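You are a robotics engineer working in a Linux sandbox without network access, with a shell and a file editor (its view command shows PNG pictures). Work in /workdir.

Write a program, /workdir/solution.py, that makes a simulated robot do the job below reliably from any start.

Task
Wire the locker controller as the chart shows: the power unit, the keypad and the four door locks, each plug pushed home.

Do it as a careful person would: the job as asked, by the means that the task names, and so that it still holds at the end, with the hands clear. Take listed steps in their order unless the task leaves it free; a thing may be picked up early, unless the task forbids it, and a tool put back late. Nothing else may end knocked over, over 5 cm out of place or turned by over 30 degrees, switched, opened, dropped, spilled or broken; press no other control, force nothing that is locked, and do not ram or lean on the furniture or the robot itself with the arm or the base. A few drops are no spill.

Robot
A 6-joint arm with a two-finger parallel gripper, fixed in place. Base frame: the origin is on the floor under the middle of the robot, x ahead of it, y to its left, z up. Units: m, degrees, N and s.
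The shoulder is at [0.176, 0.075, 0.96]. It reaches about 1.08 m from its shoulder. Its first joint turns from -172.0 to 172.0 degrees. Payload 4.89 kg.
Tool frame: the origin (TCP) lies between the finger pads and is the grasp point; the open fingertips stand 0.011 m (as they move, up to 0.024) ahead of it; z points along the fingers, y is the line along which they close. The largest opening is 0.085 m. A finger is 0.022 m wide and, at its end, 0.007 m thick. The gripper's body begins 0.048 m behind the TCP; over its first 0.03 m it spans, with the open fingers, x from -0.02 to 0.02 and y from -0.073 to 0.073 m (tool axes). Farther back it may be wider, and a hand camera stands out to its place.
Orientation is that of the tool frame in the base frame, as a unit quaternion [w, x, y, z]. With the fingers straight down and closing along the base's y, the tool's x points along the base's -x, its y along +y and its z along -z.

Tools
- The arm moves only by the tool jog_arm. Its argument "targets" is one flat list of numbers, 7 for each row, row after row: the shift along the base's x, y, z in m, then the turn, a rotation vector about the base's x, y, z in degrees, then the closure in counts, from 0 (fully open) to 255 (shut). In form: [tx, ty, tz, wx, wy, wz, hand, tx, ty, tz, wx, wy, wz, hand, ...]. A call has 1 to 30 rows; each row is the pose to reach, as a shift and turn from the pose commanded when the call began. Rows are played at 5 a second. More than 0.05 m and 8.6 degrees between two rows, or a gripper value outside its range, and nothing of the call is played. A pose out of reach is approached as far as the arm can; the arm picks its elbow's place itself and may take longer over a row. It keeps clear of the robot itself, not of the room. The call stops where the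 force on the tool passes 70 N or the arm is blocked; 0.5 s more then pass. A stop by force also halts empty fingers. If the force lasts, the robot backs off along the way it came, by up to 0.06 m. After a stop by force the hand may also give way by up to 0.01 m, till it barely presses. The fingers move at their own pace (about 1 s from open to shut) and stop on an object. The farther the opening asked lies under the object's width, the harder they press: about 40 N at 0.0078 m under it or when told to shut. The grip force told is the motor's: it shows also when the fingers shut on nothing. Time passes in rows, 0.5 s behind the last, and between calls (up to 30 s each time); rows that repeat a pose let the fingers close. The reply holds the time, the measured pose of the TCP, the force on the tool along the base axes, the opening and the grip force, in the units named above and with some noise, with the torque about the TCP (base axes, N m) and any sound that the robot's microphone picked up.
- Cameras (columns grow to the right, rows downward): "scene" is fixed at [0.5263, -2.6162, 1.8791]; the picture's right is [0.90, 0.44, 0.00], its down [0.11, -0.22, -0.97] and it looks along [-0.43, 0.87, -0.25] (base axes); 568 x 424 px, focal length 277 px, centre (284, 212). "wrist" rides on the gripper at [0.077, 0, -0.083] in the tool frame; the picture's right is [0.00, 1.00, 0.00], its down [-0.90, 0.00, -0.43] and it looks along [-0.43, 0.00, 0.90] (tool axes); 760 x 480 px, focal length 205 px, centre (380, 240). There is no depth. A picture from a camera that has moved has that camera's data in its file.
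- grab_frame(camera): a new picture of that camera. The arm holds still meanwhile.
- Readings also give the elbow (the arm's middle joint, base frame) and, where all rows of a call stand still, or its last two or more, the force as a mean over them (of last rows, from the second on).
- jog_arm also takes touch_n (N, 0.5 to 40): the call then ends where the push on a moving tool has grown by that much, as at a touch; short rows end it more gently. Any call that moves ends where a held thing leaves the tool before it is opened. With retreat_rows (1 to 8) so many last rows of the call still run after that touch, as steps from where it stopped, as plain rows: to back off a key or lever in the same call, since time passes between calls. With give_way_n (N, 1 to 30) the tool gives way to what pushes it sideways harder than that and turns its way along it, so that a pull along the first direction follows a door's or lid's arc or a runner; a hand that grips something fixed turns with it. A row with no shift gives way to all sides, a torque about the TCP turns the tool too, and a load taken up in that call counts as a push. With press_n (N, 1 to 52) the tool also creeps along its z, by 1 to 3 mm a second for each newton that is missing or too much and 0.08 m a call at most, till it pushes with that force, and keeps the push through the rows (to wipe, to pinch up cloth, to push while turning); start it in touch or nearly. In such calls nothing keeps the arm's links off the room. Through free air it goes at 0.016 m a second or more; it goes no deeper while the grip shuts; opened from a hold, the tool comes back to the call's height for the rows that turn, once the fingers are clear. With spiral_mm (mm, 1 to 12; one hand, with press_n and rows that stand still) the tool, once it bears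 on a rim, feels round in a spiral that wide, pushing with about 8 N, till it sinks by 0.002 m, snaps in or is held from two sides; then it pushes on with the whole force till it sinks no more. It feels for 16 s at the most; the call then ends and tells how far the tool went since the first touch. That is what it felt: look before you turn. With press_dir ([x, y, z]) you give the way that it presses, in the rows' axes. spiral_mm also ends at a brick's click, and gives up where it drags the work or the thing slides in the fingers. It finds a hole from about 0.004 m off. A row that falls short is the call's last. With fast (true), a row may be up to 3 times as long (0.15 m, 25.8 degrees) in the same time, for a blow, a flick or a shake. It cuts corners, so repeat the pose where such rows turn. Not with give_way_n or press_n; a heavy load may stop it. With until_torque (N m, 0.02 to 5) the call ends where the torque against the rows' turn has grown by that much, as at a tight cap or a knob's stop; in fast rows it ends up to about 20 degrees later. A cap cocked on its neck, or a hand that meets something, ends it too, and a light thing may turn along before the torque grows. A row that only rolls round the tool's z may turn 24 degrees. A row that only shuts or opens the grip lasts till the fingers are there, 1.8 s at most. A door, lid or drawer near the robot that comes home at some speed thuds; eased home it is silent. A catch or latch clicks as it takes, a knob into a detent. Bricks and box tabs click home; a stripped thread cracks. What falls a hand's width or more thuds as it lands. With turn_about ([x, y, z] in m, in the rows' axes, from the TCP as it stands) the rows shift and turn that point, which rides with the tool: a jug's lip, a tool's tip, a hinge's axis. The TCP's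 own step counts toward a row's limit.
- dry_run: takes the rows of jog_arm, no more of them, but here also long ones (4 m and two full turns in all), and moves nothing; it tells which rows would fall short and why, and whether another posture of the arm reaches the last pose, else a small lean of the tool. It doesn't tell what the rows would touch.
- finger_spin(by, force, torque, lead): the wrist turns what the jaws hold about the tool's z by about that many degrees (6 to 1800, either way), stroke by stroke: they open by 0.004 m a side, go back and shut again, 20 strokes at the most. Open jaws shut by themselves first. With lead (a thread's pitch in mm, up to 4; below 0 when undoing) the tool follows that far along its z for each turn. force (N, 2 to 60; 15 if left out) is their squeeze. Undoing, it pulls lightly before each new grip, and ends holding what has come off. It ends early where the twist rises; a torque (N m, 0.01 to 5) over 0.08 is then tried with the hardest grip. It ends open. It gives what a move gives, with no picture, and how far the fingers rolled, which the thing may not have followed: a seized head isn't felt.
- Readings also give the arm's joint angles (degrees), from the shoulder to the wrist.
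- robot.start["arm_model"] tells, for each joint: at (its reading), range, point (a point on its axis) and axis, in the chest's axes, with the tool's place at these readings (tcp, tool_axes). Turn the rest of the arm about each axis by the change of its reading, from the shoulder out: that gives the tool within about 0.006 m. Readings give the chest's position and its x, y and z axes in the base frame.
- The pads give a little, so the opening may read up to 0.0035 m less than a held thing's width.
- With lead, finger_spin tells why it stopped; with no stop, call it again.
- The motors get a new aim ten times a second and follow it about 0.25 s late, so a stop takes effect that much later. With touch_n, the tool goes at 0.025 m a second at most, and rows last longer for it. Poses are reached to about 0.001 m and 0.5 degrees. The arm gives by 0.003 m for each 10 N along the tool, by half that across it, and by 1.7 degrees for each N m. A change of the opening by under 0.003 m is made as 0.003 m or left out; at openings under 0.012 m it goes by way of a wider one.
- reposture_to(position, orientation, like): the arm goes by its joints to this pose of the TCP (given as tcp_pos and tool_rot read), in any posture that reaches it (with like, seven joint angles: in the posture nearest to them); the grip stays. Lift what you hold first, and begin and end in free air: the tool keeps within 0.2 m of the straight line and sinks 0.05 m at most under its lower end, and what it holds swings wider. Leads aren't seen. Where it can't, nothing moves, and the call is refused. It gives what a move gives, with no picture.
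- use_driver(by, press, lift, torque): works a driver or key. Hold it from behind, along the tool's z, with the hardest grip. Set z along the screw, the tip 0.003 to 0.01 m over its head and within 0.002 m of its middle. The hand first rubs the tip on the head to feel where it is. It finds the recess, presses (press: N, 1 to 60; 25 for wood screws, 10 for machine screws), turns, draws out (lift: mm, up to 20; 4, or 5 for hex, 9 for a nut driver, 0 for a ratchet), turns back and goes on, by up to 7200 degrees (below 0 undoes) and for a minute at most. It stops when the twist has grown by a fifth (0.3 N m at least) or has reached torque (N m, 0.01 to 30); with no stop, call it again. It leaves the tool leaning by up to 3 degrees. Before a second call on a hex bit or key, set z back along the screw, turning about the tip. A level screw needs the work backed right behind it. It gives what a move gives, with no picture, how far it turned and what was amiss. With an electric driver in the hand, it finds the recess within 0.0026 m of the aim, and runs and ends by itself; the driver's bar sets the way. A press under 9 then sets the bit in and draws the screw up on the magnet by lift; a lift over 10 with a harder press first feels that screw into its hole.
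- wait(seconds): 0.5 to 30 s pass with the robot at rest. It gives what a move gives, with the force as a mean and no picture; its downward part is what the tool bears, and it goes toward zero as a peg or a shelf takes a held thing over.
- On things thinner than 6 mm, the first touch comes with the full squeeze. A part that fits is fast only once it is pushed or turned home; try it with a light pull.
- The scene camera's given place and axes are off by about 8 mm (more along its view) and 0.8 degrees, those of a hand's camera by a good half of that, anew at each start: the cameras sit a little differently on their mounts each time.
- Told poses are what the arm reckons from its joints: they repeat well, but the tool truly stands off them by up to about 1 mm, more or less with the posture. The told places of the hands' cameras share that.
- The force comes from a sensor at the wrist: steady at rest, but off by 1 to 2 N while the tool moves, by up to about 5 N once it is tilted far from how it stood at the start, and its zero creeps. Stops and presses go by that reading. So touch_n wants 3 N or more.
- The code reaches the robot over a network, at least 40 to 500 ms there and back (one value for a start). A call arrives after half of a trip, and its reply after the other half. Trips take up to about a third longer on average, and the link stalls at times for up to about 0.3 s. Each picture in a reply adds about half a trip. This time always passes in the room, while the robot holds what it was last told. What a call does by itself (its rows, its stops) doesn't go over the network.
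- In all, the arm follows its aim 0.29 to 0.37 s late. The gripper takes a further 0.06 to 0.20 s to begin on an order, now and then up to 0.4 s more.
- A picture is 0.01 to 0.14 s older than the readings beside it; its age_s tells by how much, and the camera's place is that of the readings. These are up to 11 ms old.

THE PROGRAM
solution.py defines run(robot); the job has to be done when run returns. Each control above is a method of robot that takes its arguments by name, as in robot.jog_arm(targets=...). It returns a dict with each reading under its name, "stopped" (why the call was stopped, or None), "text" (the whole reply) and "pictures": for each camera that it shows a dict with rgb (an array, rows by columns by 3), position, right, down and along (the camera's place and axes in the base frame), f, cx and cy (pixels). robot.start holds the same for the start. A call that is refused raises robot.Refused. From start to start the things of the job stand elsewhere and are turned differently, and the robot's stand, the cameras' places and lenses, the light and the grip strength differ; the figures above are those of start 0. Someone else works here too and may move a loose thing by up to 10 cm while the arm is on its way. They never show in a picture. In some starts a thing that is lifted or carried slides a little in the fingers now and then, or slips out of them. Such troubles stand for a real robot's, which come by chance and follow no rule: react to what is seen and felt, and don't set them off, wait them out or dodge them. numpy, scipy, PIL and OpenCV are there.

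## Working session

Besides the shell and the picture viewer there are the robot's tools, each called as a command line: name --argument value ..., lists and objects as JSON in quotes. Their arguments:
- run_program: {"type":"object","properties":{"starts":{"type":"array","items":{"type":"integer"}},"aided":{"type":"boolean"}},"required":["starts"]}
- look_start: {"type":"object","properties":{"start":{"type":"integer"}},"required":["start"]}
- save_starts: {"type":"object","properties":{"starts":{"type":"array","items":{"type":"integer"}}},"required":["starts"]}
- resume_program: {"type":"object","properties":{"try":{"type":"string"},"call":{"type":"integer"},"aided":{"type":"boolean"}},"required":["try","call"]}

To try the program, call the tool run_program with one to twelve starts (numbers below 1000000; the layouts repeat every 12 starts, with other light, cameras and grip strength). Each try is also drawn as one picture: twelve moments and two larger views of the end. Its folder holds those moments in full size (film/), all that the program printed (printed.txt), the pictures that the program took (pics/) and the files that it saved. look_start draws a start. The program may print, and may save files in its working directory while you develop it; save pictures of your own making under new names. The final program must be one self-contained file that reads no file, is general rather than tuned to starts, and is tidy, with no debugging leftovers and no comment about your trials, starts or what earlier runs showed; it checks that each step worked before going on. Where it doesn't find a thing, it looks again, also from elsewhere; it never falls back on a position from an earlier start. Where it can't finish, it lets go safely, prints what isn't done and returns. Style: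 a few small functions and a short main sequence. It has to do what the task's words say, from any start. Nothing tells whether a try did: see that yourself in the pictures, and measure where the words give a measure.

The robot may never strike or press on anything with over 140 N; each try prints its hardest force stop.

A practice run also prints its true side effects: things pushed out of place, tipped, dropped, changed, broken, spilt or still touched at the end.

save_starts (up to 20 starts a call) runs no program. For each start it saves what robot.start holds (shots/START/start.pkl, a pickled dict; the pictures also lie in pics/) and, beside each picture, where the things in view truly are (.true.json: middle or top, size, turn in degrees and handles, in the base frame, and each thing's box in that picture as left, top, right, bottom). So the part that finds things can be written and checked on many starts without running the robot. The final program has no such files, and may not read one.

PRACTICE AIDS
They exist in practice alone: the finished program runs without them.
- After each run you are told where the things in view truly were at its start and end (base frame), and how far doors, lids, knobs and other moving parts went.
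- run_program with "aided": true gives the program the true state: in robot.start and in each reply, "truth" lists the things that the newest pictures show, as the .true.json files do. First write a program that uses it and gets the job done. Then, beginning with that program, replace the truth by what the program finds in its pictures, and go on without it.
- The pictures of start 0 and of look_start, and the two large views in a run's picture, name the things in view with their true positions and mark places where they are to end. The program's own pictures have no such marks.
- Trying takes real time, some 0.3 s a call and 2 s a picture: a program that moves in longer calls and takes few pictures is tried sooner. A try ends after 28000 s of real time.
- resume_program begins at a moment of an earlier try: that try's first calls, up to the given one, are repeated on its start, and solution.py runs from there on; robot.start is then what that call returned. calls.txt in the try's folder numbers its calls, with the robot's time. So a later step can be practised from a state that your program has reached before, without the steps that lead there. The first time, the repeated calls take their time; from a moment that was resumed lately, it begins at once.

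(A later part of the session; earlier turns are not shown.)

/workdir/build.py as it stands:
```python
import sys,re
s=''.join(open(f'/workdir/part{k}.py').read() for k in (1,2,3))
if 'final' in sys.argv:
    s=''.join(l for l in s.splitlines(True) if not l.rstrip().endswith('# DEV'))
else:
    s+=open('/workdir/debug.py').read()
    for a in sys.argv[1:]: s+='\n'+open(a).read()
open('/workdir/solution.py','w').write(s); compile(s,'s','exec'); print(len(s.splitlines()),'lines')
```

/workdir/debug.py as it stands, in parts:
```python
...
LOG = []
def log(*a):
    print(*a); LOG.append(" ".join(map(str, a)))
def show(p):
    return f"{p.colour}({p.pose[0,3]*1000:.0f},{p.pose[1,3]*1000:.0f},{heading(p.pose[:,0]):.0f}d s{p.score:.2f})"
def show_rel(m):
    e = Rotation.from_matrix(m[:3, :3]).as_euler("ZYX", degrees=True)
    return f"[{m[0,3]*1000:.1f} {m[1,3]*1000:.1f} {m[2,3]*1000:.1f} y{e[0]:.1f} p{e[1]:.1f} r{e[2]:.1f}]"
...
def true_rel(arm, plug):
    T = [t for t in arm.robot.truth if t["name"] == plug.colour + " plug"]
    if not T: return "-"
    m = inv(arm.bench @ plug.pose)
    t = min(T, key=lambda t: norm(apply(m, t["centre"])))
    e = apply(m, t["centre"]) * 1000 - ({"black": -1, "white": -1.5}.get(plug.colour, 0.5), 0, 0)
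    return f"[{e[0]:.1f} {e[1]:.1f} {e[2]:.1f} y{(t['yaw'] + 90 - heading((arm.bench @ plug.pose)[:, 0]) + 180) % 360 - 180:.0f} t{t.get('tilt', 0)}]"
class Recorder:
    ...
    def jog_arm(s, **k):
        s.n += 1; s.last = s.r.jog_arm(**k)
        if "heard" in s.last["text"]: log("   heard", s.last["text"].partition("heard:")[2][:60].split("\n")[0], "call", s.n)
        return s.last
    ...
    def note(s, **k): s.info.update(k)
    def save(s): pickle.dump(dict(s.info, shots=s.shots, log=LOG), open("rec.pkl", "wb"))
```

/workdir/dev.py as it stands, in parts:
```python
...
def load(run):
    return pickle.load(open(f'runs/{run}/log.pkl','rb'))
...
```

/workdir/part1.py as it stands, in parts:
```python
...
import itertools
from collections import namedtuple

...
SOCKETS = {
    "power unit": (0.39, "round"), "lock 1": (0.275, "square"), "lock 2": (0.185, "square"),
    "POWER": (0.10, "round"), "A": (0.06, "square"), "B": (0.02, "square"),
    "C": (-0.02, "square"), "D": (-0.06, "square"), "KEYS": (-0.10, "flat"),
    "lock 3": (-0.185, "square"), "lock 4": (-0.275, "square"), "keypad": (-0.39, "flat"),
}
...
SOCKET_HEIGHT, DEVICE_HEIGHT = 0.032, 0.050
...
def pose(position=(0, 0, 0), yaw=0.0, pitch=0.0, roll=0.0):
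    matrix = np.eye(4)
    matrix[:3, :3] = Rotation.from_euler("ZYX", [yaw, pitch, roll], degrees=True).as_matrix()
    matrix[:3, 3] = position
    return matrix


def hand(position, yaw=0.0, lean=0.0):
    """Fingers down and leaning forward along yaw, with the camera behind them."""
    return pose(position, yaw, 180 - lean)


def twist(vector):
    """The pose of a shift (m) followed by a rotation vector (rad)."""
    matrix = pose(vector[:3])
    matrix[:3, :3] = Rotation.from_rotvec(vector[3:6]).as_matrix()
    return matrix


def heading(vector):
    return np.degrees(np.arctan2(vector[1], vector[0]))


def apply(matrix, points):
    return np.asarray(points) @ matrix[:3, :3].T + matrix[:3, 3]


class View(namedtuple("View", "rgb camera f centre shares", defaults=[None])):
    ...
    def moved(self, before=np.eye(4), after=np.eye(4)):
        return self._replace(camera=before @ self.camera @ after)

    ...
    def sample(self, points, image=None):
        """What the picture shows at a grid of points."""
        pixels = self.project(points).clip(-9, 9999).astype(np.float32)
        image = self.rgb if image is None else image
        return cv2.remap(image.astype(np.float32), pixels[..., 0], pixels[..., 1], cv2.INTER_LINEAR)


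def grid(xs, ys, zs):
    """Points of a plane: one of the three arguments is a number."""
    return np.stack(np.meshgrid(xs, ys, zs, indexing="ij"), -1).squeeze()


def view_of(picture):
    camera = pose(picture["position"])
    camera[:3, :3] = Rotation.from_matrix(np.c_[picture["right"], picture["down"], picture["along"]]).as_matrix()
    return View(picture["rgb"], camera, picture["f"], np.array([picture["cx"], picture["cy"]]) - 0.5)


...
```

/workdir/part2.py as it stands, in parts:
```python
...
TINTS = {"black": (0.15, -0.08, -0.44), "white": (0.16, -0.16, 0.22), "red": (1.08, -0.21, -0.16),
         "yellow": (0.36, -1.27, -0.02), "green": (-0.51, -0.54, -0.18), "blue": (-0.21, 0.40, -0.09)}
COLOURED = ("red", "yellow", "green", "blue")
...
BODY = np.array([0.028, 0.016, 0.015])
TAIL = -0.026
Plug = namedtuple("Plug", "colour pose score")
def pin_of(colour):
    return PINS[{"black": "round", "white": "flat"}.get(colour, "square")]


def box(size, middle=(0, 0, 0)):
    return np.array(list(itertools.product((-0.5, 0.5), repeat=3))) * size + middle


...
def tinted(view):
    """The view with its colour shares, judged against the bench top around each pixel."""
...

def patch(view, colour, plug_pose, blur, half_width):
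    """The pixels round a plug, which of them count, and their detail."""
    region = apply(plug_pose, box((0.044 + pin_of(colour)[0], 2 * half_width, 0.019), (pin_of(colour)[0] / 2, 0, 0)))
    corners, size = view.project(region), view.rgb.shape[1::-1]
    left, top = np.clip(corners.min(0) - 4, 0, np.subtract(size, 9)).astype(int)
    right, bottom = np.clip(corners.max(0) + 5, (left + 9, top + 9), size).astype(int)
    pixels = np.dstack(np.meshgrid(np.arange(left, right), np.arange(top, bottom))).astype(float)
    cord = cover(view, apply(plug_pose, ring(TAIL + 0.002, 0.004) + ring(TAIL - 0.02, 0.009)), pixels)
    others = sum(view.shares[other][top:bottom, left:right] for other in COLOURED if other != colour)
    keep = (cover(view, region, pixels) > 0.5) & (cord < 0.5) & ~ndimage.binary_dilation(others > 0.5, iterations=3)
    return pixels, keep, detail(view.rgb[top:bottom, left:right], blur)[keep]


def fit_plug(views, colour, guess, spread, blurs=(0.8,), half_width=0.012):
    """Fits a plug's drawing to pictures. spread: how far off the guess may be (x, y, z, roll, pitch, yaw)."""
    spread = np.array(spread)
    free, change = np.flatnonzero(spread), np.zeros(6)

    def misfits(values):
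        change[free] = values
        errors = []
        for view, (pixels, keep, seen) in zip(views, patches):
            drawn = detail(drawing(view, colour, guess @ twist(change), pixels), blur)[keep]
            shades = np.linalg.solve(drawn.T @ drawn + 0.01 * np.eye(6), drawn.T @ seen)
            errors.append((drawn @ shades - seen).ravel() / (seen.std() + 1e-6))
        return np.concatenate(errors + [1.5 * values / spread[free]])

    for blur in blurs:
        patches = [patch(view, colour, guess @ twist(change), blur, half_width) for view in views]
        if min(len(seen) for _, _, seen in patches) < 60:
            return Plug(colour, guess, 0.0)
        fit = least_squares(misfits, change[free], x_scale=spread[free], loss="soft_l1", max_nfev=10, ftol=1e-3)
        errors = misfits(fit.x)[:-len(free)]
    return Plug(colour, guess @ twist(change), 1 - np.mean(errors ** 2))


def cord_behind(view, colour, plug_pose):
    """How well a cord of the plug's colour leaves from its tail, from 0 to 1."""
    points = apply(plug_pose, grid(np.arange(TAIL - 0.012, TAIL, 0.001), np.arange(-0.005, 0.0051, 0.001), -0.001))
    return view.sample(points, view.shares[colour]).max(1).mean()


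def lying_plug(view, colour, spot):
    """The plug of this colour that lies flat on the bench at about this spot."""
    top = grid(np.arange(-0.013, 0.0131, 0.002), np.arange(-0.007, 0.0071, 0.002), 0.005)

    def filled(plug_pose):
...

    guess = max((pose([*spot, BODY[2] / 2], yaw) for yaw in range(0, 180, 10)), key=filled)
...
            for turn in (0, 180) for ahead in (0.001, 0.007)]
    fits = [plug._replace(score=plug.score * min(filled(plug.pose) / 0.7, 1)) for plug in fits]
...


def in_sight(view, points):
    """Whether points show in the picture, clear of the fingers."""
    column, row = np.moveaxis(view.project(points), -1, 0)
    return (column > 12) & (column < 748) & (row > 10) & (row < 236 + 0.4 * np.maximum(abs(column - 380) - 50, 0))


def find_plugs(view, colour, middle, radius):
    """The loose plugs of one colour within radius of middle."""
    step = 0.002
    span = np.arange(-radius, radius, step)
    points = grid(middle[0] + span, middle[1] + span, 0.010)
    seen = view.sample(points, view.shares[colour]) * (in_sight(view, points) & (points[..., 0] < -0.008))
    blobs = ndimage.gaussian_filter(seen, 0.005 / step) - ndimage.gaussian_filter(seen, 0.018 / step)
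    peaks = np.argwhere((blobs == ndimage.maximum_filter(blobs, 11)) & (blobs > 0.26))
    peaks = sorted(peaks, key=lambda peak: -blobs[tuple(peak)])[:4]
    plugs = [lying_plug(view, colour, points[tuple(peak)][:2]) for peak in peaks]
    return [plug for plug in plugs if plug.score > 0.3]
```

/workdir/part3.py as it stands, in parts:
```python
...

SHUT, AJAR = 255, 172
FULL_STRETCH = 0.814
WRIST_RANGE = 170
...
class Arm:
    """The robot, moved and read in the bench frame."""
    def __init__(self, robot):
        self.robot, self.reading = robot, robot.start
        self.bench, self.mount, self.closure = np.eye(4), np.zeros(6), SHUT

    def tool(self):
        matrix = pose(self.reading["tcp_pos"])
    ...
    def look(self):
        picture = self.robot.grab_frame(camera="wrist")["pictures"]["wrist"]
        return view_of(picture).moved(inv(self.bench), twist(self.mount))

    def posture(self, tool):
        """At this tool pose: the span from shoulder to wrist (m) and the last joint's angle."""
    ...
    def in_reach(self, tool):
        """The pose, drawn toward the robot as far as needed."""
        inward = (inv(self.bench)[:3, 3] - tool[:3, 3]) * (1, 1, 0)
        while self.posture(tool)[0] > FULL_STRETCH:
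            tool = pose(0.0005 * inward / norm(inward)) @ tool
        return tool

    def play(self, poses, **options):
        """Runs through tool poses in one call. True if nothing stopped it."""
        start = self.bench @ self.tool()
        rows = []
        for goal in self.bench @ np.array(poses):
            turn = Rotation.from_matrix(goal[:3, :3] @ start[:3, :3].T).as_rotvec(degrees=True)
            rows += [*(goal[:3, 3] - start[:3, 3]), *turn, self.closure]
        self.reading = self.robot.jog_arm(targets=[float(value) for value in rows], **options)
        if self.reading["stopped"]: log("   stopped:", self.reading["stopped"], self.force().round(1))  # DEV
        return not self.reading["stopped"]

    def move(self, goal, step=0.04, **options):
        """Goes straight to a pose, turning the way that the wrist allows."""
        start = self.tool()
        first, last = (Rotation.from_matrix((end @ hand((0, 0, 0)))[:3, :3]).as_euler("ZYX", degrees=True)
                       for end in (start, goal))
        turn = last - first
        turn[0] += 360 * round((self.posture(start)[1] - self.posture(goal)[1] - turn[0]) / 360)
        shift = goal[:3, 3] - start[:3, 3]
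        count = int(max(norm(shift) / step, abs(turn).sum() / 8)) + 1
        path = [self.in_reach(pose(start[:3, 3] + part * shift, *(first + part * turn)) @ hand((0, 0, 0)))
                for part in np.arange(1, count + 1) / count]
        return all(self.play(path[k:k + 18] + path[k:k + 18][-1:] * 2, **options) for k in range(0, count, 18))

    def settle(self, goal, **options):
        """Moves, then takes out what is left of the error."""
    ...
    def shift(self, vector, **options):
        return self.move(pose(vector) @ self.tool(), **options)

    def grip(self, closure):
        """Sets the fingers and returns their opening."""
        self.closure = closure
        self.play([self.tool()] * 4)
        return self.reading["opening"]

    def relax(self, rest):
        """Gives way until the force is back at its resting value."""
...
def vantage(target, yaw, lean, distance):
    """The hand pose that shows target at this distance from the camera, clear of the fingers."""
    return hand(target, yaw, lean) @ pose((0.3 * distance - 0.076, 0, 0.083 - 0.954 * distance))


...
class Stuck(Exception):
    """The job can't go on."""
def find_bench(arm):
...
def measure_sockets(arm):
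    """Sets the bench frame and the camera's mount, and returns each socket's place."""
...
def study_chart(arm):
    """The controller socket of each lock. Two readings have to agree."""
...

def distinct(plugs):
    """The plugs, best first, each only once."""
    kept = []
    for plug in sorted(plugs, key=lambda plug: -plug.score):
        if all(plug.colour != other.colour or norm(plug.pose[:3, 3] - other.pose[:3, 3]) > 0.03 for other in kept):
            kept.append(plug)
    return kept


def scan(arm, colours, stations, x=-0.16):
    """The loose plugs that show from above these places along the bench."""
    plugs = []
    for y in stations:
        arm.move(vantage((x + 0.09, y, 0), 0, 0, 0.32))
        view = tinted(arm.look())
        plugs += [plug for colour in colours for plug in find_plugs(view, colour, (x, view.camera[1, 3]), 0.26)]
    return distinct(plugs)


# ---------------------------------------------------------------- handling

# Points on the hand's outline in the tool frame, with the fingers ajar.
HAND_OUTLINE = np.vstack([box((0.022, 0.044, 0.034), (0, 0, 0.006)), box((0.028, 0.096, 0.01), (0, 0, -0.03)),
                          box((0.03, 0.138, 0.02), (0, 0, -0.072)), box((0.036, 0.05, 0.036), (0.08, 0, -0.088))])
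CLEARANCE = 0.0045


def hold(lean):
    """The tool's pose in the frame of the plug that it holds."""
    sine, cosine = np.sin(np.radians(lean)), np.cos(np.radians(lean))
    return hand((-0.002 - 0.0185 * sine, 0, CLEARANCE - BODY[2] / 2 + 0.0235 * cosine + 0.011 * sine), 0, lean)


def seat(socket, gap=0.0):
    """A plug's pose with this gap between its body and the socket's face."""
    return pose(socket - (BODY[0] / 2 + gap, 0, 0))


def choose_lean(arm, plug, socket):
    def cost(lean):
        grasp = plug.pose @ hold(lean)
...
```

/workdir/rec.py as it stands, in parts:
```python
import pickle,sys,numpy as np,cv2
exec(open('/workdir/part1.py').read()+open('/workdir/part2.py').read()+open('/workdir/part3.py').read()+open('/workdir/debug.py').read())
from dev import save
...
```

View /workdir/pics/v.png

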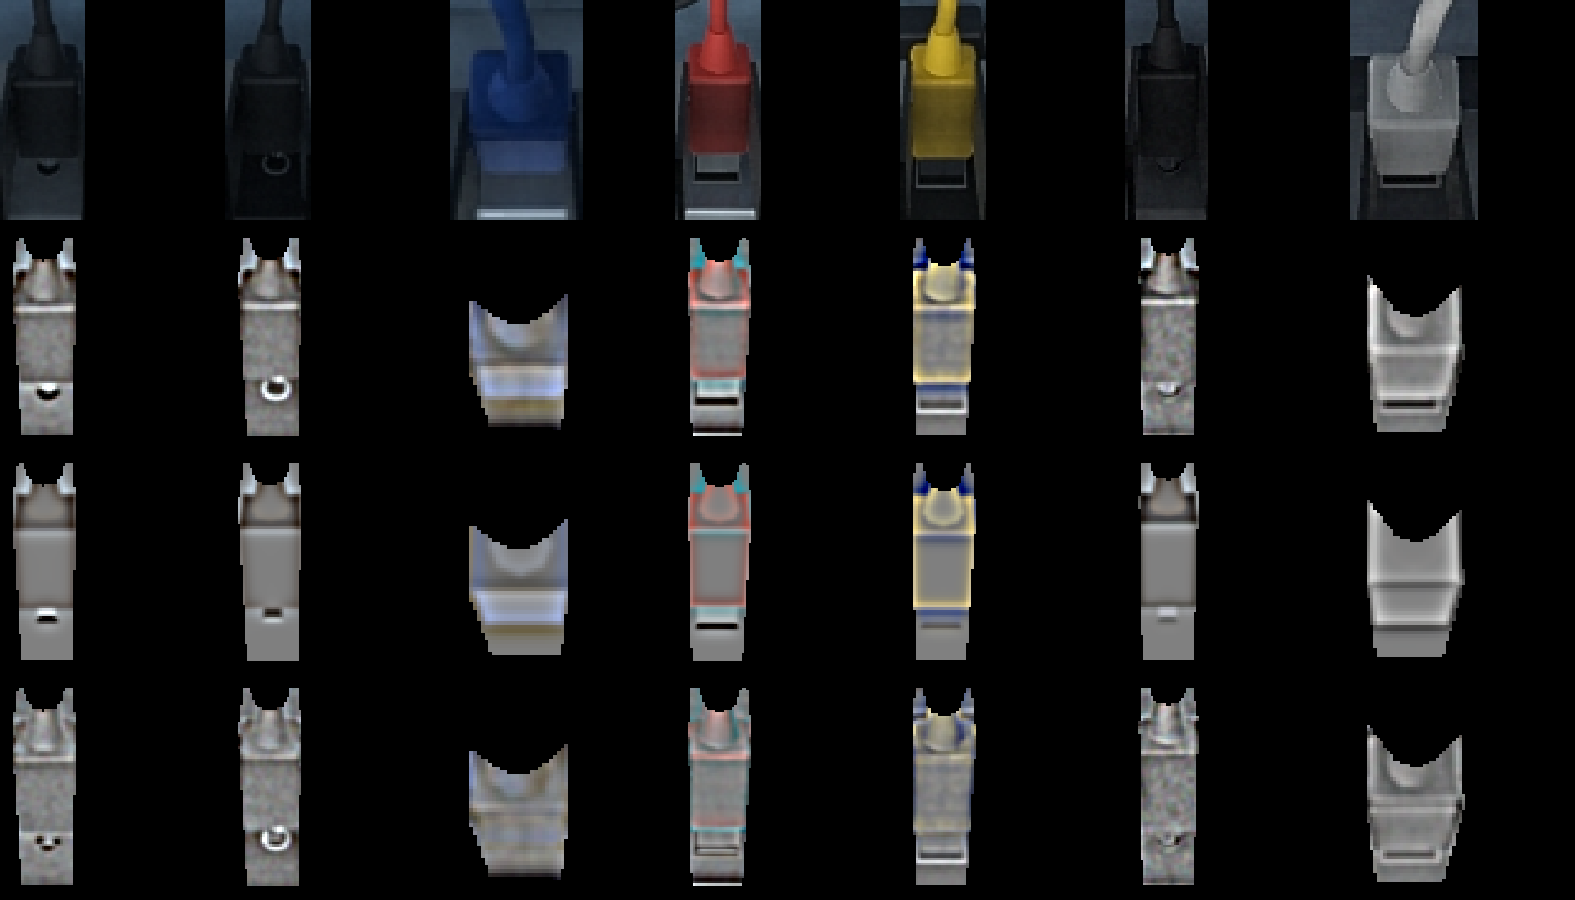

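```bash
cd /workdir && python3 - <<'EOF'
s=open('part3.py').read()
head=s[:s.index('def distinct(plugs)')]
head=head.replace('SHUT, AJAR = 255, 172','SHUT, AJAR = 255, 182')
head=head.replace('''        return view_of(picture).moved(inv(self.bench), twist(self.mount))''','''        return tinted(view_of(picture).moved(inv(self.bench), twist(self.mount)))''')
head=head.replace('''        """The pose, drawn toward the robot as far as needed."""
''','''        """The pose, drawn toward the robot and turned off the wrist's stop as far as needed."""
''').replace('''            tool = pose(0.0005 * inward / norm(inward)) @ tool
        return tool
''','''            tool = pose(0.0005 * inward / norm(inward)) @ tool
        angle = self.posture(tool)[1]
        return turned(tool, tool[:3, 3], angle - np.clip(angle, -WRIST_RANGE, WRIST_RANGE))
''').replace('''        start = self.tool()
        first, last''','''        start, goal = self.tool(), self.in_reach(goal)
        first, last''')
tail='''def distinct(plugs):
    """The plugs, best first, each only once."""
    kept = []
    for plug in sorted(plugs, key=lambda plug: -plug.score):
        if all(plug.colour != other.colour or norm(plug.pose[:3, 3] - other.pose[:3, 3]) > 0.022 for other in kept):
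            kept.append(plug)
    return kept


def scan(arm, wanted):
    """The loose plugs of each colour, from left to right. wanted tells how many there should be."""
    plugs = []
    for x, stations in ((-0.16, (0.32, 0, -0.32)), (-0.24, (0.5, 0.16, -0.16, -0.5)), (-0.08, (0.5, 0.16, -0.16, -0.5))):
        missing = [colour for colour in wanted if sum(plug.colour == colour for plug in plugs) < wanted[colour]]
        for y in stations[::1 if arm.tool()[1, 3] > 0 else -1] if missing else ():
            arm.move(vantage((x + 0.09, y, 0), 0, 0, 0.32))
            view = arm.look()
            for colour in missing:
                plugs = distinct(plugs + find_plugs(view, colour, (x, y), 0.24))
    best = {colour: [plug for plug in plugs if plug.colour == colour][:count] for colour, count in wanted.items()}
    return {colour: sorted(found, key=lambda plug: -plug.pose[1, 3]) for colour, found in best.items()}


def gap_at(arm, colour, socket):
    """The gap between a socket's face and the plug in it, or None if it is empty."""
    arm.move(vantage(seat(socket)[:3, 3], 0, 0, 0.17))
    view = arm.look()
    plug = max((fit_plug([view], colour, seat(socket, gap), (0.004, 0.002, 0, 0, 0, 0.05), (1.6, 0.8), pin=False)
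                for gap in (0, 0.005, 0.01)), key=lambda plug: plug.score)
    log("  seated?", show_rel(inv(seat(socket)) @ plug.pose), round(plug.score, 2), round(filled(view, colour, plug.pose), 2), "truth", true_rel(arm, Plug(colour, seat(socket), 1)))  # DEV
    return -plug.pose[0, 3] - BODY[0] / 2 if plug.score > 0.25 and filled(view, colour, plug.pose) > 0.5 else None


# ---------------------------------------------------------------- handling

def hand_outline():
    """Points on the outside of the hand and its camera in the tool frame, with the fingers ajar."""
    profile = np.array([(0.011, 0.012, 0.0235), (0.011, 0.0195, 0.0235), (0.011, 0.02, -0.012),
                        (0.0135, 0.045, -0.025), (0.0135, 0.067, -0.07)])
    edge = np.vstack([np.linspace(start, end, 7) for start, end in zip(profile, profile[1:])])
    return np.vstack([edge * (x, y, 1) for x in (-1, 0, 1) for y in (-1, 1)] + [box((0.036, 0.05, 0.036), (0.08, 0, -0.088))])


HAND_OUTLINE = hand_outline()


def clearance(tool, taken):
    """How far the hand stays from the bench, the devices and the plugs in the taken sockets."""
    x, y, z = apply(tool, HAND_OUTLINE).T
    gaps = [z + 0.0015, np.maximum(-x, z - DEVICE_HEIGHT)]
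    return np.min(gaps + [np.max([TAIL - BODY[0] / 2 - x, abs(y - socket[1]) - 0.008, z - 0.04], axis=0) for socket in taken])


def hold(lean, roll=0.0):
    """The tool's pose in the frame of the plug that it holds. The fingertips pass over cords on the bench."""
    sine, cosine = np.sin(np.radians(lean)), np.cos(np.radians(lean))
    tips = 0.0045 + 0.0001 * abs(roll) - BODY[2] / 2
    return hand((-0.002 - 0.0185 * sine, 0, tips + 0.0235 * cosine + 0.011 * sine), 0, lean)


def seat(socket, gap=0.0, slant=0.0):
    """A plug's pose with this gap between its body and the socket's face, slanted about the socket's mouth."""
    return pose(socket, -slant, 0, slant) @ pose((-BODY[0] / 2 - gap, 0, 0))


def slant_for(arm, socket, grasp):
    """The least slant, within the socket's play, at which the arm can push a plug home. None if there is none."""
    return next((slant for slant in (0, 1, -1, 2, -2, 3, -3, 4, -4)
                 if arm.posture(seat(socket, -0.012, slant) @ grasp)[0] < FULL_STRETCH - 0.003), None)


def plan_grasp(arm, plug, socket, taken):
    """The tool's pose for taking a plug, and how it then sits in the plug's frame."""
    options = []
    for lean in (0, 5, 10, 16, 22, 28, 34, 40, 46):
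        slant = slant_for(arm, socket, hold(lean))
        stretch = arm.posture(seat(socket, -0.012) @ hold(lean))[0]
        for roll in (0, 5, -5, 10, -10, 15, -15, 20, -20):
            tool = plug.pose @ pose(roll=roll) @ hold(lean, roll)
            trouble = max(0.003 - clearance(tool, taken), 0) + max(arm.posture(tool)[0] - 0.805, 0)
            cost = 1e4 * trouble + (20 if slant is None else 200 * max(stretch - 0.795, 0)) + 0.3 * abs(roll)
            options.append((cost + 0.02 * abs(lean - 10), tool, hold(lean, roll), lean, roll))
    log("  plan", [round(v, 1) for v in np.array(min(options, key=lambda option: option[0]), object)[[0, 3, 4]]])  # DEV
    return min(options, key=lambda option: option[0])[1:3]


def close_look(arm, plug, socket, taken):
    """The plug's present pose from two pictures close by, or None."""
    views = []
    for _ in range(3):
        hover = pose((0, 0, 0.06)) @ plan_grasp(arm, plug, socket, taken)[0]
        across = plug.pose[:3, 1] * -np.sign(plug.pose[:3, 1] @ (arm.bench @ plug.pose)[:3, 3] @ np.eye(1) if False else plug.pose[:3, 1] @ (plug.pose[:3, 3] - inv(arm.bench)[:3, 3]))
        arm.move(pose(0 * across if views else 0.07 * across + (0, 0, 0.025)) @ hover)
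        view = arm.look()
        seen = find_plugs(view, plug.colour, plug.pose[:2, 3], 0.13)
        if not seen:
            return None
        before, plug = plug, min(seen, key=lambda other: norm(other.pose[:3, 3] - plug.pose[:3, 3]))
        log("  look", show(plug), "truth", true_rel(arm, plug))  # DEV
        if views and norm(plug.pose[:3, 3] - before.pose[:3, 3]) < 0.02:
            plug = fit_plug([views[-1], view], plug.colour, plug.pose, (0.005, 0.005, 0.003, 0, 0.05, 0.1), (1.6, 0.8))
            log("  both", show(plug), show_rel(pose((0, 0, -0.0075)) @ plug.pose), round(filled(view, plug.colour, plug.pose), 2), "truth", true_rel(arm, plug))  # DEV
            return plug
        views = [] if views else [view]
    return None


def pick(arm, plug, socket, taken):
    """Takes a plug up from the bench. Returns the tool's pose in the plug's frame, or None."""
    tool, grasp = plan_grasp(arm, plug, socket, taken)
    tool = arm.in_reach(tool)
    arm.move(pose((0, 0, 0.045)) @ tool)
    if arm.move(pose((0, 0, 0.002)) @ tool, step=0.004, touch_n=8) and arm.settle(tool):
        width = arm.grip(SHUT)
        log("  width", width, arm.force().round(1))  # DEV
        if width > 0.013 and arm.shift((0, 0, 0.04), touch_n=10):
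            log("  lifted", arm.reading["opening"])  # DEV
            return grasp
    let_go(arm)
    return None


def let_go(arm):
    arm.grip(AJAR)
    arm.move(pose((0, 0, max(0.1 - arm.tool()[2, 3], 0.03))) @ arm.tool(), step=0.02)


def holding(arm):
    return abs(arm.reading["opening"] - BODY[1]) < 0.0006


def push_in(arm, colour, grasp, socket, slant):
    """One try at pushing the held plug home. True once it has snapped in."""
    pin = pin_of(colour)[0]
    arm.settle(seat(socket, pin + 0.004, slant) @ grasp)
    rest = arm.force()
    arm.sounds = ""
    for depth, force in ((0.012, 22), (0.022, 28)):
        goal = seat(socket, -depth, slant) @ grasp
        steps = np.arange(0.0015, goal[0, 3] - arm.tool()[0, 3], 0.0015)
        arm.play([pose(step * seat(socket, 0, slant)[:3, 0]) @ arm.tool() for step in steps], touch_n=force)
        gap = -(arm.tool() @ inv(grasp))[0, 3] - BODY[0] / 2
        log("  push", show_rel(inv(seat(socket)) @ arm.tool() @ inv(grasp)), (arm.force() - rest).round(1), arm.sounds)  # DEV
        if "snap" in arm.sounds or gap > pin - 0.0015:
            break
    arm.relax(rest)
    log("  relaxed", show_rel(inv(seat(socket)) @ arm.tool() @ inv(grasp)), (arm.force() - rest).round(1))  # DEV
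    if "snap" not in arm.sounds:
        arm.move(seat(socket, pin + 0.006, slant) @ grasp, step=0.005)
    return "snap" in arm.sounds


def insert(arm, colour, grasp, socket):
    """Carries the held plug to its socket and pushes it home, feeling round the mouth if it does not enter."""
    slant = slant_for(arm, socket, grasp)
    if slant is None or not (holding(arm) or colour == "black"):
        return False
    front = seat(socket, pin_of(colour)[0] + 0.012, slant) @ grasp
    if not (arm.move(pose((-0.015, 0, 0.025)) @ front, touch_n=12) and arm.move(front, touch_n=12)):
        return False
    arm.look()  # DEV
    log("  standoff", slant, arm.reading["opening"], "truth", true_rel(arm, Plug(colour, arm.tool() @ inv(grasp), 1)), np.round(arm.posture(arm.tool()), 3))  # DEV
    for y, z in ((0, 0), (0, 0.0025), (0, -0.0025), (0.0012, 0), (-0.0012, 0), (0, 0.005)):
        if arm.reading["opening"] < 0.013:
            return False
        if push_in(arm, colour, grasp, socket + (0, y, z), slant):
            return True
    return False


def clear_spot(view, colour, wish):
    """The place near wish where a plug can lie clear of the other leads."""
    step = 0.004
    points = grid(np.arange(-0.22, -0.06, step), wish[1] + np.arange(-0.1, 0.1, step), 0.004)
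    busy = view.sample(points, sum(view.shares[other] for other in TINTS if other != colour)) > 0.5
    room = step * ndimage.distance_transform_edt(np.pad(~busy, 1))[1:-1, 1:-1]
    merit = np.minimum(room, 0.028) - 0.15 * norm(points[..., :2] - wish[:2], axis=-1)
    return points[np.unravel_index(merit.argmax(), merit.shape)][:2]


def put_down(arm, colour, grasp, socket):
    """Lays the held plug on a free spot in front of its socket."""
    wish = np.array([-0.11, 0.8 * socket[1], 0.06])
    arm.move(pose((-0.05, wish[1], 0.075)) @ grasp, touch_n=12)
    spot = pose([*clear_spot(arm.look(), colour, wish), BODY[2] / 2])
    log("  put down at", spot[:2, 3].round(3))  # DEV
    arm.move(pose((0, 0, 0.04)) @ spot @ grasp, touch_n=12)
    arm.move(spot @ grasp, step=0.004, touch_n=6)


def connect(arm, plug, socket, taken):
    """Takes a loose plug to its socket. True if it went home."""
    arm.closure = AJAR
    arm.move(pose((0, 0, 0.12)) @ plan_grasp(arm, plug, socket, taken)[0])
    plug = close_look(arm, plug, socket, taken)
    grasp = pick(arm, plug, socket, taken) if plug else None
    if grasp is None:
        return False
    home = insert(arm, plug.colour, grasp, socket)
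    if not home and arm.reading["opening"] > 0.013:
        put_down(arm, plug.colour, grasp, socket)
    let_go(arm)
    return home


# ---------------------------------------------------------------- the job

def share_out(chart, loose, sockets):
    """Each lead's two sockets from left to right, in the order of the task. Locks get the leads nearest to them."""
    pairs = [("power unit", "POWER"), ("keypad", "KEYS"), *chart.items()]
    pairs = [sorted(pair, key=lambda name: -sockets[name][1]) for pair in pairs]
    middles = [np.mean([plug.pose[1, 3] for plug in loose[colour]] or 0) for colour in COLOURED]
    distances = np.subtract.outer(middles, [np.mean([sockets[name][1] for name in pair]) for pair in pairs[2:]])
    order = linear_sum_assignment(distances ** 2)[1]
    return {"black": pairs[0], "white": pairs[1], **{colour: pairs[2 + k] for colour, k in zip(COLOURED, order)}}


def next_plug(loose, links, sockets, seated, failures):
    """The loose plug, and its socket, whose cord will then lie over the fewest other plugs."""
    options = []
    for rank, (colour, names) in enumerate(links.items()):
        free = [name for name in names if name not in seated]
        for index, plug in enumerate(loose.get(colour, [])):
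            name = free[index] if len(loose[colour]) == len(free) else min(
                free, key=lambda name: abs(sockets[name][1] - plug.pose[1, 3]))
            mate = [other.pose[:2, 3] for other in loose[colour] if other is not plug]
            start, end = (sockets[end][:2] for end in sorted(names, key=lambda end: end != name))
            route = [start, start - (0.08, 0)] + (mate or [(start + end) / 2 - (0.12, 0), end - (0.08, 0)])
            cord = np.vstack([np.linspace(a, b, 20) for a, b in zip(route, route[1:])])
            risk = sum(np.exp(-(norm(cord - other.pose[:2, 3], axis=1).min() / 0.035) ** 2)
                       for others in loose.values() for other in others if other.colour != colour)
            drag = max(norm(start - mate[0]) - 0.34, 0) if mate else 0
            early = len(free) == 1 and any(end not in seated for ends in list(links.values())[:min(rank, 2)] for end in ends)
            cost = risk + 3 * drag - 2 * plug.pose[0, 3] + 0.2 * min(rank, 2) + 2 * early + failures[name]
            options.append((cost, plug, name))
    return min(options, key=lambda option: option[0])[1:] if options else (None, None)


def wire(arm, chart, sockets, seated):
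    loose = scan(arm, dict.fromkeys(TINTS, 2))
    links, failures = share_out(chart, loose, sockets), Counter()
    log(links)  # DEV
    while len(seated) < len(SOCKETS) and sum(failures.values()) < 8:
        plug, name = next_plug(loose, links, sockets, seated, failures)
        if plug is None:
            raise Stuck("no loose plug is in sight")
        log("#", name, show(plug), "call", arm.robot.n, "of", sum(map(len, loose.values())))  # DEV
        if connect(arm, plug, sockets[name], [sockets[other] for other in seated]):
            seated[name] = plug.colour
            gap_at(arm, plug.colour, sockets[name])
        else:
            failures[name] += 1
            log("  FAILED")  # DEV
        loose = scan(arm, Counter(colour for colour, names in links.items() for name in names if name not in seated))
    for name, colour in seated.items():
        gap_at(arm, colour, sockets[name])


def run(robot):
    robot = Recorder(robot)  # DEV
    arm, seated = Arm(robot), {}
    try:
        arm.bench = find_bench(arm)
        chart = study_chart(arm)
        arm.move(hand((-0.05, 0, 0.2), 0, 20))
        sockets = measure_sockets(arm)
        robot.note(bench=arm.bench, mount=arm.mount, sockets=sockets)  # DEV
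        wire(arm, chart, sockets, seated)
    except Stuck as trouble:
        print("Not done:", trouble)
    finally:  # DEV
        scan(arm, {}); arm.move(vantage((-0.07, 0, 0), 0, 0, 0.36)); arm.look(); robot.save(); print("seated", len(seated))  # DEV
'''
tail=tail.replace("plug.pose[:3, 1] @ (arm.bench @ plug.pose)[:3, 3] @ np.eye(1) if False else ","")
head=head.replace('''np.eye(4), np.zeros(6), SHUT
''','''np.eye(4), np.zeros(6), SHUT
        self.sounds = ""
''').replace('''        if self.reading["stopped"]: log("   stopped:", self.reading["stopped"], self.force().round(1))  # DEV
''','''        self.sounds += self.reading["text"].partition("heard:")[2].partition("\\n")[0]
        if self.reading["stopped"] and not (options.get("touch_n", 0) > 20 and "as much as was asked" in self.reading["stopped"]): log("   stopped:", self.reading["stopped"][:100], self.force().round(1), options, "call", self.robot.n)  # DEV
''')
open('part3.py','w').write(head+tail)
s=open('part1.py').read()
s=s.replace("from collections import namedtuple","from collections import Counter, namedtuple")
s=s.replace('''def heading(''','''def turned(matrix, point, yaw):
    """A pose, turned about the vertical through a point."""
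    return pose(point, yaw) @ pose(-point) @ matrix


def heading(''')
open('part1.py','w').write(s)
s=open('part2.py').read()
a=s.index('def lying_plug'); b=s.index('def in_sight')
s=s[:a]+'''def filled(view, colour, plug_pose):
    """How much of a plug's top shows its colour, from 0 to 1."""
    top = grid(np.arange(-0.011, 0.0111, 0.002), np.arange(-0.006, 0.0061, 0.002), 0.006)
    return view.sample(apply(plug_pose, top), view.shares[colour]).mean()


def lying_plug(view, colour, spot):
    """The plug of this colour that lies flat on the bench at about this spot."""
    line = grid(np.arange(-0.014, 0.0141, 0.002), np.arange(-0.006, 0.0061, 0.002), 0.005)
    guess = max((pose([*spot, BODY[2] / 2], yaw) for yaw in range(0, 180, 10)),
                key=lambda guess: view.sample(apply(guess, line), view.shares[colour]).mean())
    fits = [fit_plug([view], colour, guess @ pose(yaw=turn) @ pose((ahead, 0, 0)), (0.01, 0.01, 0, 0, 0, 0.5), (1.6, 0.8))
            for turn in (0, 180) for ahead in (0.001, 0.007)]
    fits = [plug._replace(score=plug.score * min(filled(view, colour, plug.pose) / 0.7, 1)) for plug in fits]
    return max(fits, key=lambda plug: plug.score + 0.15 * cord_behind(view, colour, plug.pose))


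'''+s[b:]
s=s.replace("return [plug for plug in plugs if plug.score > 0.3]","return [plug for plug in plugs if plug.score > 0.42 and plug.pose[0, 3] + 0.02 * abs(plug.pose[0, 0]) < 0]")
s=s.replace("def patch(view, colour, plug_pose, blur, half_width):","def patch(view, colour, plug_pose, blur, half_width, pin=True):")
s=s.replace('''    region = apply(plug_pose, box((0.044 + pin_of(colour)[0], 2 * half_width, 0.019), (pin_of(colour)[0] / 2, 0, 0)))
''','''    ahead = pin_of(colour)[0] if pin else -0.011
    region = apply(plug_pose, box((0.044 + ahead, 2 * half_width, 0.019), (ahead / 2, 0, 0)))
''').replace("half_width=0.012):","half_width=0.012, pin=True):").replace("blur, half_width) for view","blur, half_width, pin) for view")
open('part2.py','w').write(s)
s=open('debug.py').read()
s=s.replace('''        if "heard" in s.last["text"]: log(''','''        if "heard" in s.last["text"] and "heard: snap\\n" not in s.last["text"] + "\\n": log(''').replace('.get(plug.colour, 0.5), 0, 0)','.get(plug.colour, 0.5) + 1, 0, 0)')
s=s.replace('''    print(*a); LOG.append(" ".join(map(str, a)))''','''    LOG.append(" ".join(map(str, a)))''').replace('''def save(s): pickle''','''def save(s): open("log.txt", "w").write("\\n".join(LOG) + "\\n"); print("failures", sum("FAILED" in l for l in LOG)); pickle''')
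open('debug.py','w').write(s)
EOF
python3 build.py && python3 - <<'EOF'
import pickle,numpy as np
exec(open('/workdir/solution.py').read())
class R: start=pickle.load(open('/workdir/shots/0/start.pkl','rb'))
a=Arm(R); a.bench=pickle.load(open('/workdir/runs/010_start1/rec.pkl','rb'))['bench']; print(a.bench[:3,3])
S={n:np.array([0,y,0.032]) for n,(y,_) in SOCKETS.items()}
for n in ('keypad','lock 4','lock 3'): print(n,[slant_for(a,S[n],hold(l)) for l in (0,10,22,34,40,46)])
print([round(a.posture(seat(S['keypad'],-0.012,k)@hold(46))[0],4) for k in range(-4,5)])
for p,n in ((pose((-0.032,-0.004,0.0075),78),'KEYS'),(pose((-0.028,0.019,0.0075),-90),'POWER'),(pose((-0.038,-0.437,0.0075),-89),'keypad'),(pose((-0.107,-0.37,0.0075),-100),'keypad'),(pose((-0.11,-0.31,0.0075),0),'keypad'),(pose((-0.05,-0.53,0.0075),-75),'lock 3')):
    t,g=plan_grasp(a,Plug('white',p,1),S[n],[]); print(LOG[-1],round(clearance(t,[]),4),np.round(a.posture(t),3))
a.bench=np.eye(4); tinted(view_of(R.start['pictures']['wrist']))
EOF
```

```text
843 lines
[0.80655278 0.16927722 0.74060663]
keypad [None, None, None, None, None, None]
lock 4 [None, 0, 0, 0, 0, 0]
lock 3 [0, 0, 0, 0, 0, 0]
[np.float64(0.8161), np.float64(0.8162), np.float64(0.8162), np.float64(0.8162), np.float64(0.8162), np.float64(0.8162), np.float64(0.8161), np.float64(0.8161), np.float64(0.816)]
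  plan [1.5, 10, -5] 0.0032 [   0.629 -126.357]
  plan [np.float64(3.8), 0, 10] 0.0029 [ 0.581 45.562]
  plan [np.float64(29.9), 34, 15] 0.0025 [ 0.799 31.734]
  plan [20.1, 16, 0] 0.006 [ 0.789 38.901]
  plan [20.0, 10, 0] 0.006 [  0.76  -64.425]
  plan [np.float64(400.3), 46, 20] 0.0014 [ 0.843 20.737]
```

```bash
cd /workdir && sed -i 's/pose(socket, -slant, 0, slant)/pose(socket, slant, 0, slant)/' part3.py && python3 - <<'EOF'
s=open('/workdir/part3.py').read()
s=s.replace('''    tool = arm.in_reach(tool)
    arm.move(pose((0, 0, 0.045)) @ tool)''','''    if clearance(tool, taken) < 0 or arm.posture(tool)[0] > FULL_STRETCH:
        log("  no way to grasp")  # DEV
        return None
    tool = arm.in_reach(tool)
    arm.move(pose((0, 0, 0.045)) @ tool)''')
open('/workdir/part3.py','w').write(s)
EOF
python3 build.py && python3 - <<'EOF'
import pickle,numpy as np
exec(open('/workdir/solution.py').read())
class R: start=pickle.load(open('/workdir/shots/0/start.pkl','rb'))
a=Arm(R); a.bench=pickle.load(open('/workdir/runs/010_start1/rec.pkl','rb'))['bench']
S={n:np.array([0,y,0.032]) for n,(y,_) in SOCKETS.items()}
for n in ('keypad','lock 4','lock 3'): print(n,[slant_for(a,S[n],hold(l)) for l in (0,10,22,34,40,46)])
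print([float(round(a.posture(seat(S['keypad'],-0.012,k)@hold(46))[0],4)) for k in range(-4,5)])
EOF
```

```text
846 lines
keypad [None, None, None, None, -3, -2]
lock 4 [None, 0, 0, 0, 0, 0]
lock 3 [0, 0, 0, 0, 0, 0]
[0.7991, 0.8031, 0.8073, 0.8117, 0.8162, 0.8209, 0.8258, 0.8308, 0.836]
```

run_program --starts '[0,1,4,7,9,10]' --aided true

```text
start 0: the program ran to its end; ended at 795 s after 388 calls; force stops 0; side effects: none; picture: runs/011_start0/film.png
truly, at the start (base frame, m): black lead middle [0.532, 0.328, 0.743]; black plug middle [0.406, 0.464, 0.747], turned 43.0 degrees; black plug middle [0.657, 0.19, 0.747], turned -137.0 degrees; white lead middle [0.9, -0.049, 0.743]; red lead middle [0.49, 0.295, 0.743]; red plug middle [0.368, 0.438, 0.747], turned 43.0 degrees; red plug middle [0.624, 0.164, 0.747], turned -137.0 degrees; yellow lead middle [0.639, 0.191, 0.743]; yellow plug middle [0.483, 0.295, 0.747], turned 56.0 degrees; green lead middle [0.755, -0.088, 0.745]; green plug middle [0.641, 0.061, 0.747], turned 34.0 degrees; green plug middle [0.852, -0.249, 0.747], turned -146.0 degrees; blue lead middle [0.85, -0.154, 0.743]
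truly, at the end (base frame, m): black lead middle [0.58, 0.292, 0.761]; black plug middle [0.52, 0.435, 0.772], turned -44.0 degrees; black plug middle [0.725, 0.23, 0.772], turned -45.0 degrees; white lead middle [0.926, -0.057, 0.761]; white plug middle [0.867, 0.088, 0.772], turned -44.0 degrees; white plug middle [1.071, -0.116, 0.772], turned -46.0 degrees; red lead middle [0.637, 0.21, 0.756]; red plug middle [0.603, 0.355, 0.772], turned -44.0 degrees; red plug middle [0.783, 0.175, 0.772], turned -45.0 degrees; yellow lead middle [0.695, 0.147, 0.756]; yellow plug middle [0.667, 0.291, 0.772], turned -44.0 degrees; yellow plug middle [0.84, 0.118, 0.772], turned -46.0 degrees; green lead middle [0.784, 0.059, 0.758]; green plug middle [0.755, 0.203, 0.772], turned -45.0 degrees; green plug middle [0.928, 0.03, 0.772], turned -45.0 degrees; blue lead middle [0.846, 0.0, 0.76]
failures 0
seated 12

start 1: the program ran to its end; ended at 785 s after 431 calls; force stops 0; side effects: none; picture: runs/011_start1/film.png
truly, at the start (base frame, m): black lead middle [0.568, 0.297, 0.743]; black plug middle [0.422, 0.412, 0.747], turned 51.0 degrees; black plug middle [0.712, 0.18, 0.747], turned -129.0 degrees; white lead middle [0.89, -0.011, 0.743]; white plug middle [0.787, 0.143, 0.747], turned 33.0 degrees; white plug middle [0.991, -0.167, 0.747], turned -147.0 degrees; red lead middle [0.484, 0.278, 0.743]; red plug middle [0.361, 0.421, 0.747], turned 41.0 degrees; red plug middle [0.605, 0.135, 0.747], turned -139.0 degrees; yellow lead middle [0.491, 0.154, 0.743]; yellow plug middle [0.361, 0.289, 0.747], turned 44.0 degrees; yellow plug middle [0.62, 0.018, 0.747], turned -136.0 degrees; green lead middle [0.876, -0.078, 0.743];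 green plug middle [0.979, -0.235, 0.747], turned -146.0 degrees; blue lead middle [0.903, -0.168, 0.743]; blue plug middle [0.799, -0.012, 0.747], turned 38.0 degrees
truly, at the end (base frame, m): black lead middle [0.581, 0.29, 0.759]; black plug middle [0.52, 0.435, 0.772], turned -44.0 degrees; black plug middle [0.725, 0.23, 0.772], turned -45.0 degrees; white lead middle [0.925, -0.058, 0.76]; white plug middle [0.867, 0.088, 0.772], turned -44.0 degrees; white plug middle [1.071, -0.116, 0.772], turned -47.0 degrees; red lead middle [0.643, 0.219, 0.758]; red plug middle [0.603, 0.355, 0.772], turned -45.0 degrees; red plug middle [0.783, 0.174, 0.772], turned -44.0 degrees; yellow lead middle [0.695, 0.147, 0.757]; yellow plug middle [0.666, 0.291, 0.772], turned -45.0 degrees; yellow plug middle [0.84, 0.118, 0.772], turned -45.0 degrees; green lead middle [0.785, 0.058, 0.756]; green plug middle [0.755, 0.203, 0.773], turned -45.0 degrees; green plug middle [0.928, 0.03, 0.772], turned -46.0 degrees; blue lead middle [0.846, 0.001, 0.756]
failures 1
seated 12

start 4: the program ran to its end; ended at 1183 s after 581 calls; force stops 0; side effects: none; picture: runs/011_start4/film.png
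truly, at the start (base frame, m): black lead middle [0.603, 0.325, 0.743]; black plug middle [0.467, 0.452, 0.747], turned 47.0 degrees; black plug middle [0.737, 0.197, 0.747], turned -133.0 degrees; white lead middle [0.917, -0.001, 0.743]; white plug middle [0.781, 0.126, 0.747], turned 46.0 degrees; white plug middle [1.051, -0.13, 0.747], turned -134.0 degrees; red lead middle [0.561, 0.221, 0.743]; red plug middle [0.399, 0.317, 0.747], turned 59.0 degrees; red plug middle [0.72, 0.123, 0.747], turned -121.0 degrees; yellow lead middle [0.406, 0.292, 0.743]; yellow plug middle [0.302, 0.448, 0.747], turned 35.0 degrees; yellow plug middle [0.519, 0.142, 0.747], turned -145.0 degrees; green lead middle [0.806, 0.059, 0.743]; green plug middle [0.663, 0.18, 0.747], turned 50.0 degrees; green plug middle [0.949, -0.062, 0.747], turned -128.0 degrees; blue lead middle [0.883, -0.155, 0.743]
truly, at the end (base frame, m): black lead middle [0.544, 0.325, 0.76]; black plug middle [0.485, 0.47, 0.772], turned -44.0 degrees; black plug middle [0.69, 0.266, 0.772], turned -46.0 degrees; white lead middle [0.894, -0.021, 0.76]; white plug middle [0.831, 0.124, 0.772], turned -44.0 degrees; white plug middle [1.036, -0.081, 0.772], turned -45.0 degrees; red lead middle [0.661, 0.183, 0.756]; red plug middle [0.631, 0.327, 0.772], turned -44.0 degrees; red plug middle [0.804, 0.154, 0.772], turned -45.0 degrees; yellow lead middle [0.602, 0.245, 0.757]; yellow plug middle [0.568, 0.39, 0.772], turned -45.0 degrees; yellow plug middle [0.748, 0.21, 0.772], turned -45.0 degrees; green lead middle [0.746, 0.085, 0.749]; green plug middle [0.72, 0.238, 0.772], turned -45.0 degrees; green plug middle [0.887, -0.026, 0.747], turned -114.0 degrees; blue lead middle [0.813, 0.036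, 0.757]
failures 8
seated 11

start 7: the program ran to its end; ended at 808 s after 426 calls; force stops 0; side effects: none; picture: runs/011_start7/film.png
truly, at the start (base frame, m): black lead middle [0.544, 0.385, 0.743]; black plug middle [0.66, 0.242, 0.747], turned -143.0 degrees; white lead middle [0.882, 0.095, 0.743]; white plug middle [0.764, 0.237, 0.747], turned 39.0 degrees; white plug middle [0.999, -0.049, 0.747], turned -141.0 degrees; red lead middle [0.532, 0.27, 0.743]; red plug middle [0.68, 0.156, 0.747], turned -127.0 degrees; yellow lead middle [0.466, 0.391, 0.744]; yellow plug middle [0.638, 0.317, 0.748], turned -109.0 degrees; green lead middle [0.868, -0.013, 0.744]; green plug middle [0.74, 0.121, 0.747], turned 43.0 degrees; green plug middle [0.999, -0.143, 0.747], turned -136.0 degrees; blue lead middle [0.908, -0.042, 0.743]; blue plug middle [0.819, 0.121, 0.747], turned 29.0 degrees; blue plug middle [0.995, -0.207, 0.747], turned -152.0 degrees
truly, at the end (base frame, m): black lead middle [0.58, 0.36, 0.759]; black plug middle [0.52, 0.506, 0.772], turned -44.0 degrees; black plug middle [0.725, 0.301, 0.772], turned -45.0 degrees; white lead middle [0.925, 0.014, 0.76]; white plug middle [0.867, 0.159, 0.772], turned -45.0 degrees; white plug middle [1.071, -0.045, 0.772], turned -47.0 degrees; red lead middle [0.695, 0.217, 0.76]; red plug middle [0.666, 0.362, 0.772], turned -44.0 degrees; red plug middle [0.839, 0.189, 0.772], turned -46.0 degrees; yellow lead middle [0.637, 0.281, 0.756]; yellow plug middle [0.603, 0.426, 0.772], turned -44.0 degrees; yellow plug middle [0.783, 0.246, 0.772], turned -45.0 degrees; green lead middle [0.794, 0.125, 0.76]; green plug middle [0.755, 0.274, 0.773], turned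 -45.0 degrees; green plug middle [0.928, 0.1, 0.772], turned -45.0 degrees; blue lead middle [0.84, 0.08, 0.758]
failures 2
seated 12

start 9: the program ran to its end; ended at 1119 s after 641 calls; force stops 0; side effects: none; picture: runs/011_start9/film.png
truly, at the start (base frame, m): black lead middle [0.542, 0.259, 0.744]; black plug middle [0.398, 0.375, 0.747], turned 51.0 degrees; black plug middle [0.684, 0.139, 0.747], turned -129.0 degrees; white lead middle [0.879, -0.041, 0.745]; white plug middle [0.726, 0.072, 0.747], turned 49.0 degrees; red lead middle [0.582, 0.206, 0.743]; red plug middle [0.487, 0.368, 0.747], turned 30.0 degrees; red plug middle [0.674, 0.044, 0.747], turned -150.0 degrees; yellow lead middle [0.444, 0.239, 0.743]; yellow plug middle [0.295, 0.353, 0.747], turned 52.0 degrees; yellow plug middle [0.592, 0.124, 0.747], turned -128.0 degrees; green lead middle [0.886, -0.132, 0.743]; green plug middle [0.802, 0.035, 0.747], turned 26.0 degrees; green plug middle [0.968, -0.301, 0.747], turned -154.0 degrees; blue lead middle [0.771, -0.098, 0.743]; blue plug middle [0.622, 0.015, 0.747], turned 53.0 degrees
truly, at the end (base frame, m): black lead middle [0.543, 0.252, 0.763]; black plug middle [0.485, 0.399, 0.773], turned -43.0 degrees; black plug middle [0.69, 0.195, 0.772], turned -46.0 degrees; white lead middle [0.889, -0.092, 0.76]; white plug middle [0.831, 0.053, 0.772], turned -44.0 degrees; white plug middle [1.036, -0.152, 0.772], turned -45.0 degrees; red lead middle [0.658, 0.078, 0.75]; red plug middle [0.597, 0.22, 0.747], turned -10.0 degrees; red plug middle [0.804, 0.083, 0.772], turned -46.0 degrees; yellow lead middle [0.615, 0.175, 0.764]; yellow plug middle [0.567, 0.319, 0.773], turned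 -43.0 degrees; yellow plug middle [0.747, 0.14, 0.772], turned -47.0 degrees; green lead middle [0.823, -0.072, 0.75]; green plug middle [0.796, 0.075, 0.747], turned -14.0 degrees; green plug middle [0.956, -0.07, 0.773], turned -45.0 degrees; blue lead middle [0.748, 0.022, 0.758]
failures 8
seated 10

start 10: the program ran to its end; ended at 810 s after 405 calls; force stops 0; side effects: none; picture: runs/011_start10/film.png
truly, at the start (base frame, m): black lead middle [0.549, 0.37, 0.743]; black plug middle [0.42, 0.503, 0.747], turned 44.0 degrees; black plug middle [0.677, 0.235, 0.747], turned -136.0 degrees; red lead middle [0.492, 0.305, 0.743]; red plug middle [0.359, 0.438, 0.747], turned 45.0 degrees; yellow lead middle [0.401, 0.214, 0.743]; yellow plug middle [0.271, 0.35, 0.747], turned 43.0 degrees; yellow plug middle [0.528, 0.077, 0.747], turned -137.0 degrees; green plug middle [0.736, -0.008, 0.747], turned 57.0 degrees
truly, at the end (base frame, m): black lead middle [0.544, 0.325, 0.761]; black plug middle [0.485, 0.47, 0.772], turned -44.0 degrees; black plug middle [0.69, 0.266, 0.772], turned -45.0 degrees; white lead middle [0.892, -0.02, 0.759]; white plug middle [0.831, 0.124, 0.772], turned -44.0 degrees; white plug middle [1.036, -0.081, 0.772], turned -46.0 degrees; red lead middle [0.603, 0.245, 0.757]; red plug middle [0.568, 0.39, 0.772], turned -44.0 degrees; red plug middle [0.748, 0.21, 0.772], turned -45.0 degrees; yellow lead middle [0.66, 0.182, 0.76]; yellow plug middle [0.631, 0.327, 0.772], turned -45.0 degrees; yellow plug middle [0.804, 0.154, 0.772], turned -45.0 degrees; green lead middle [0.826, 0.043, 0.761]; green plug middle [0.776, 0.182, 0.772], turned -45.0 degrees; green plug middle [0.956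, 0.001, 0.772], turned -45.0 degrees; blue lead middle [0.748, 0.095, 0.757]
failures 1
seated 12
```

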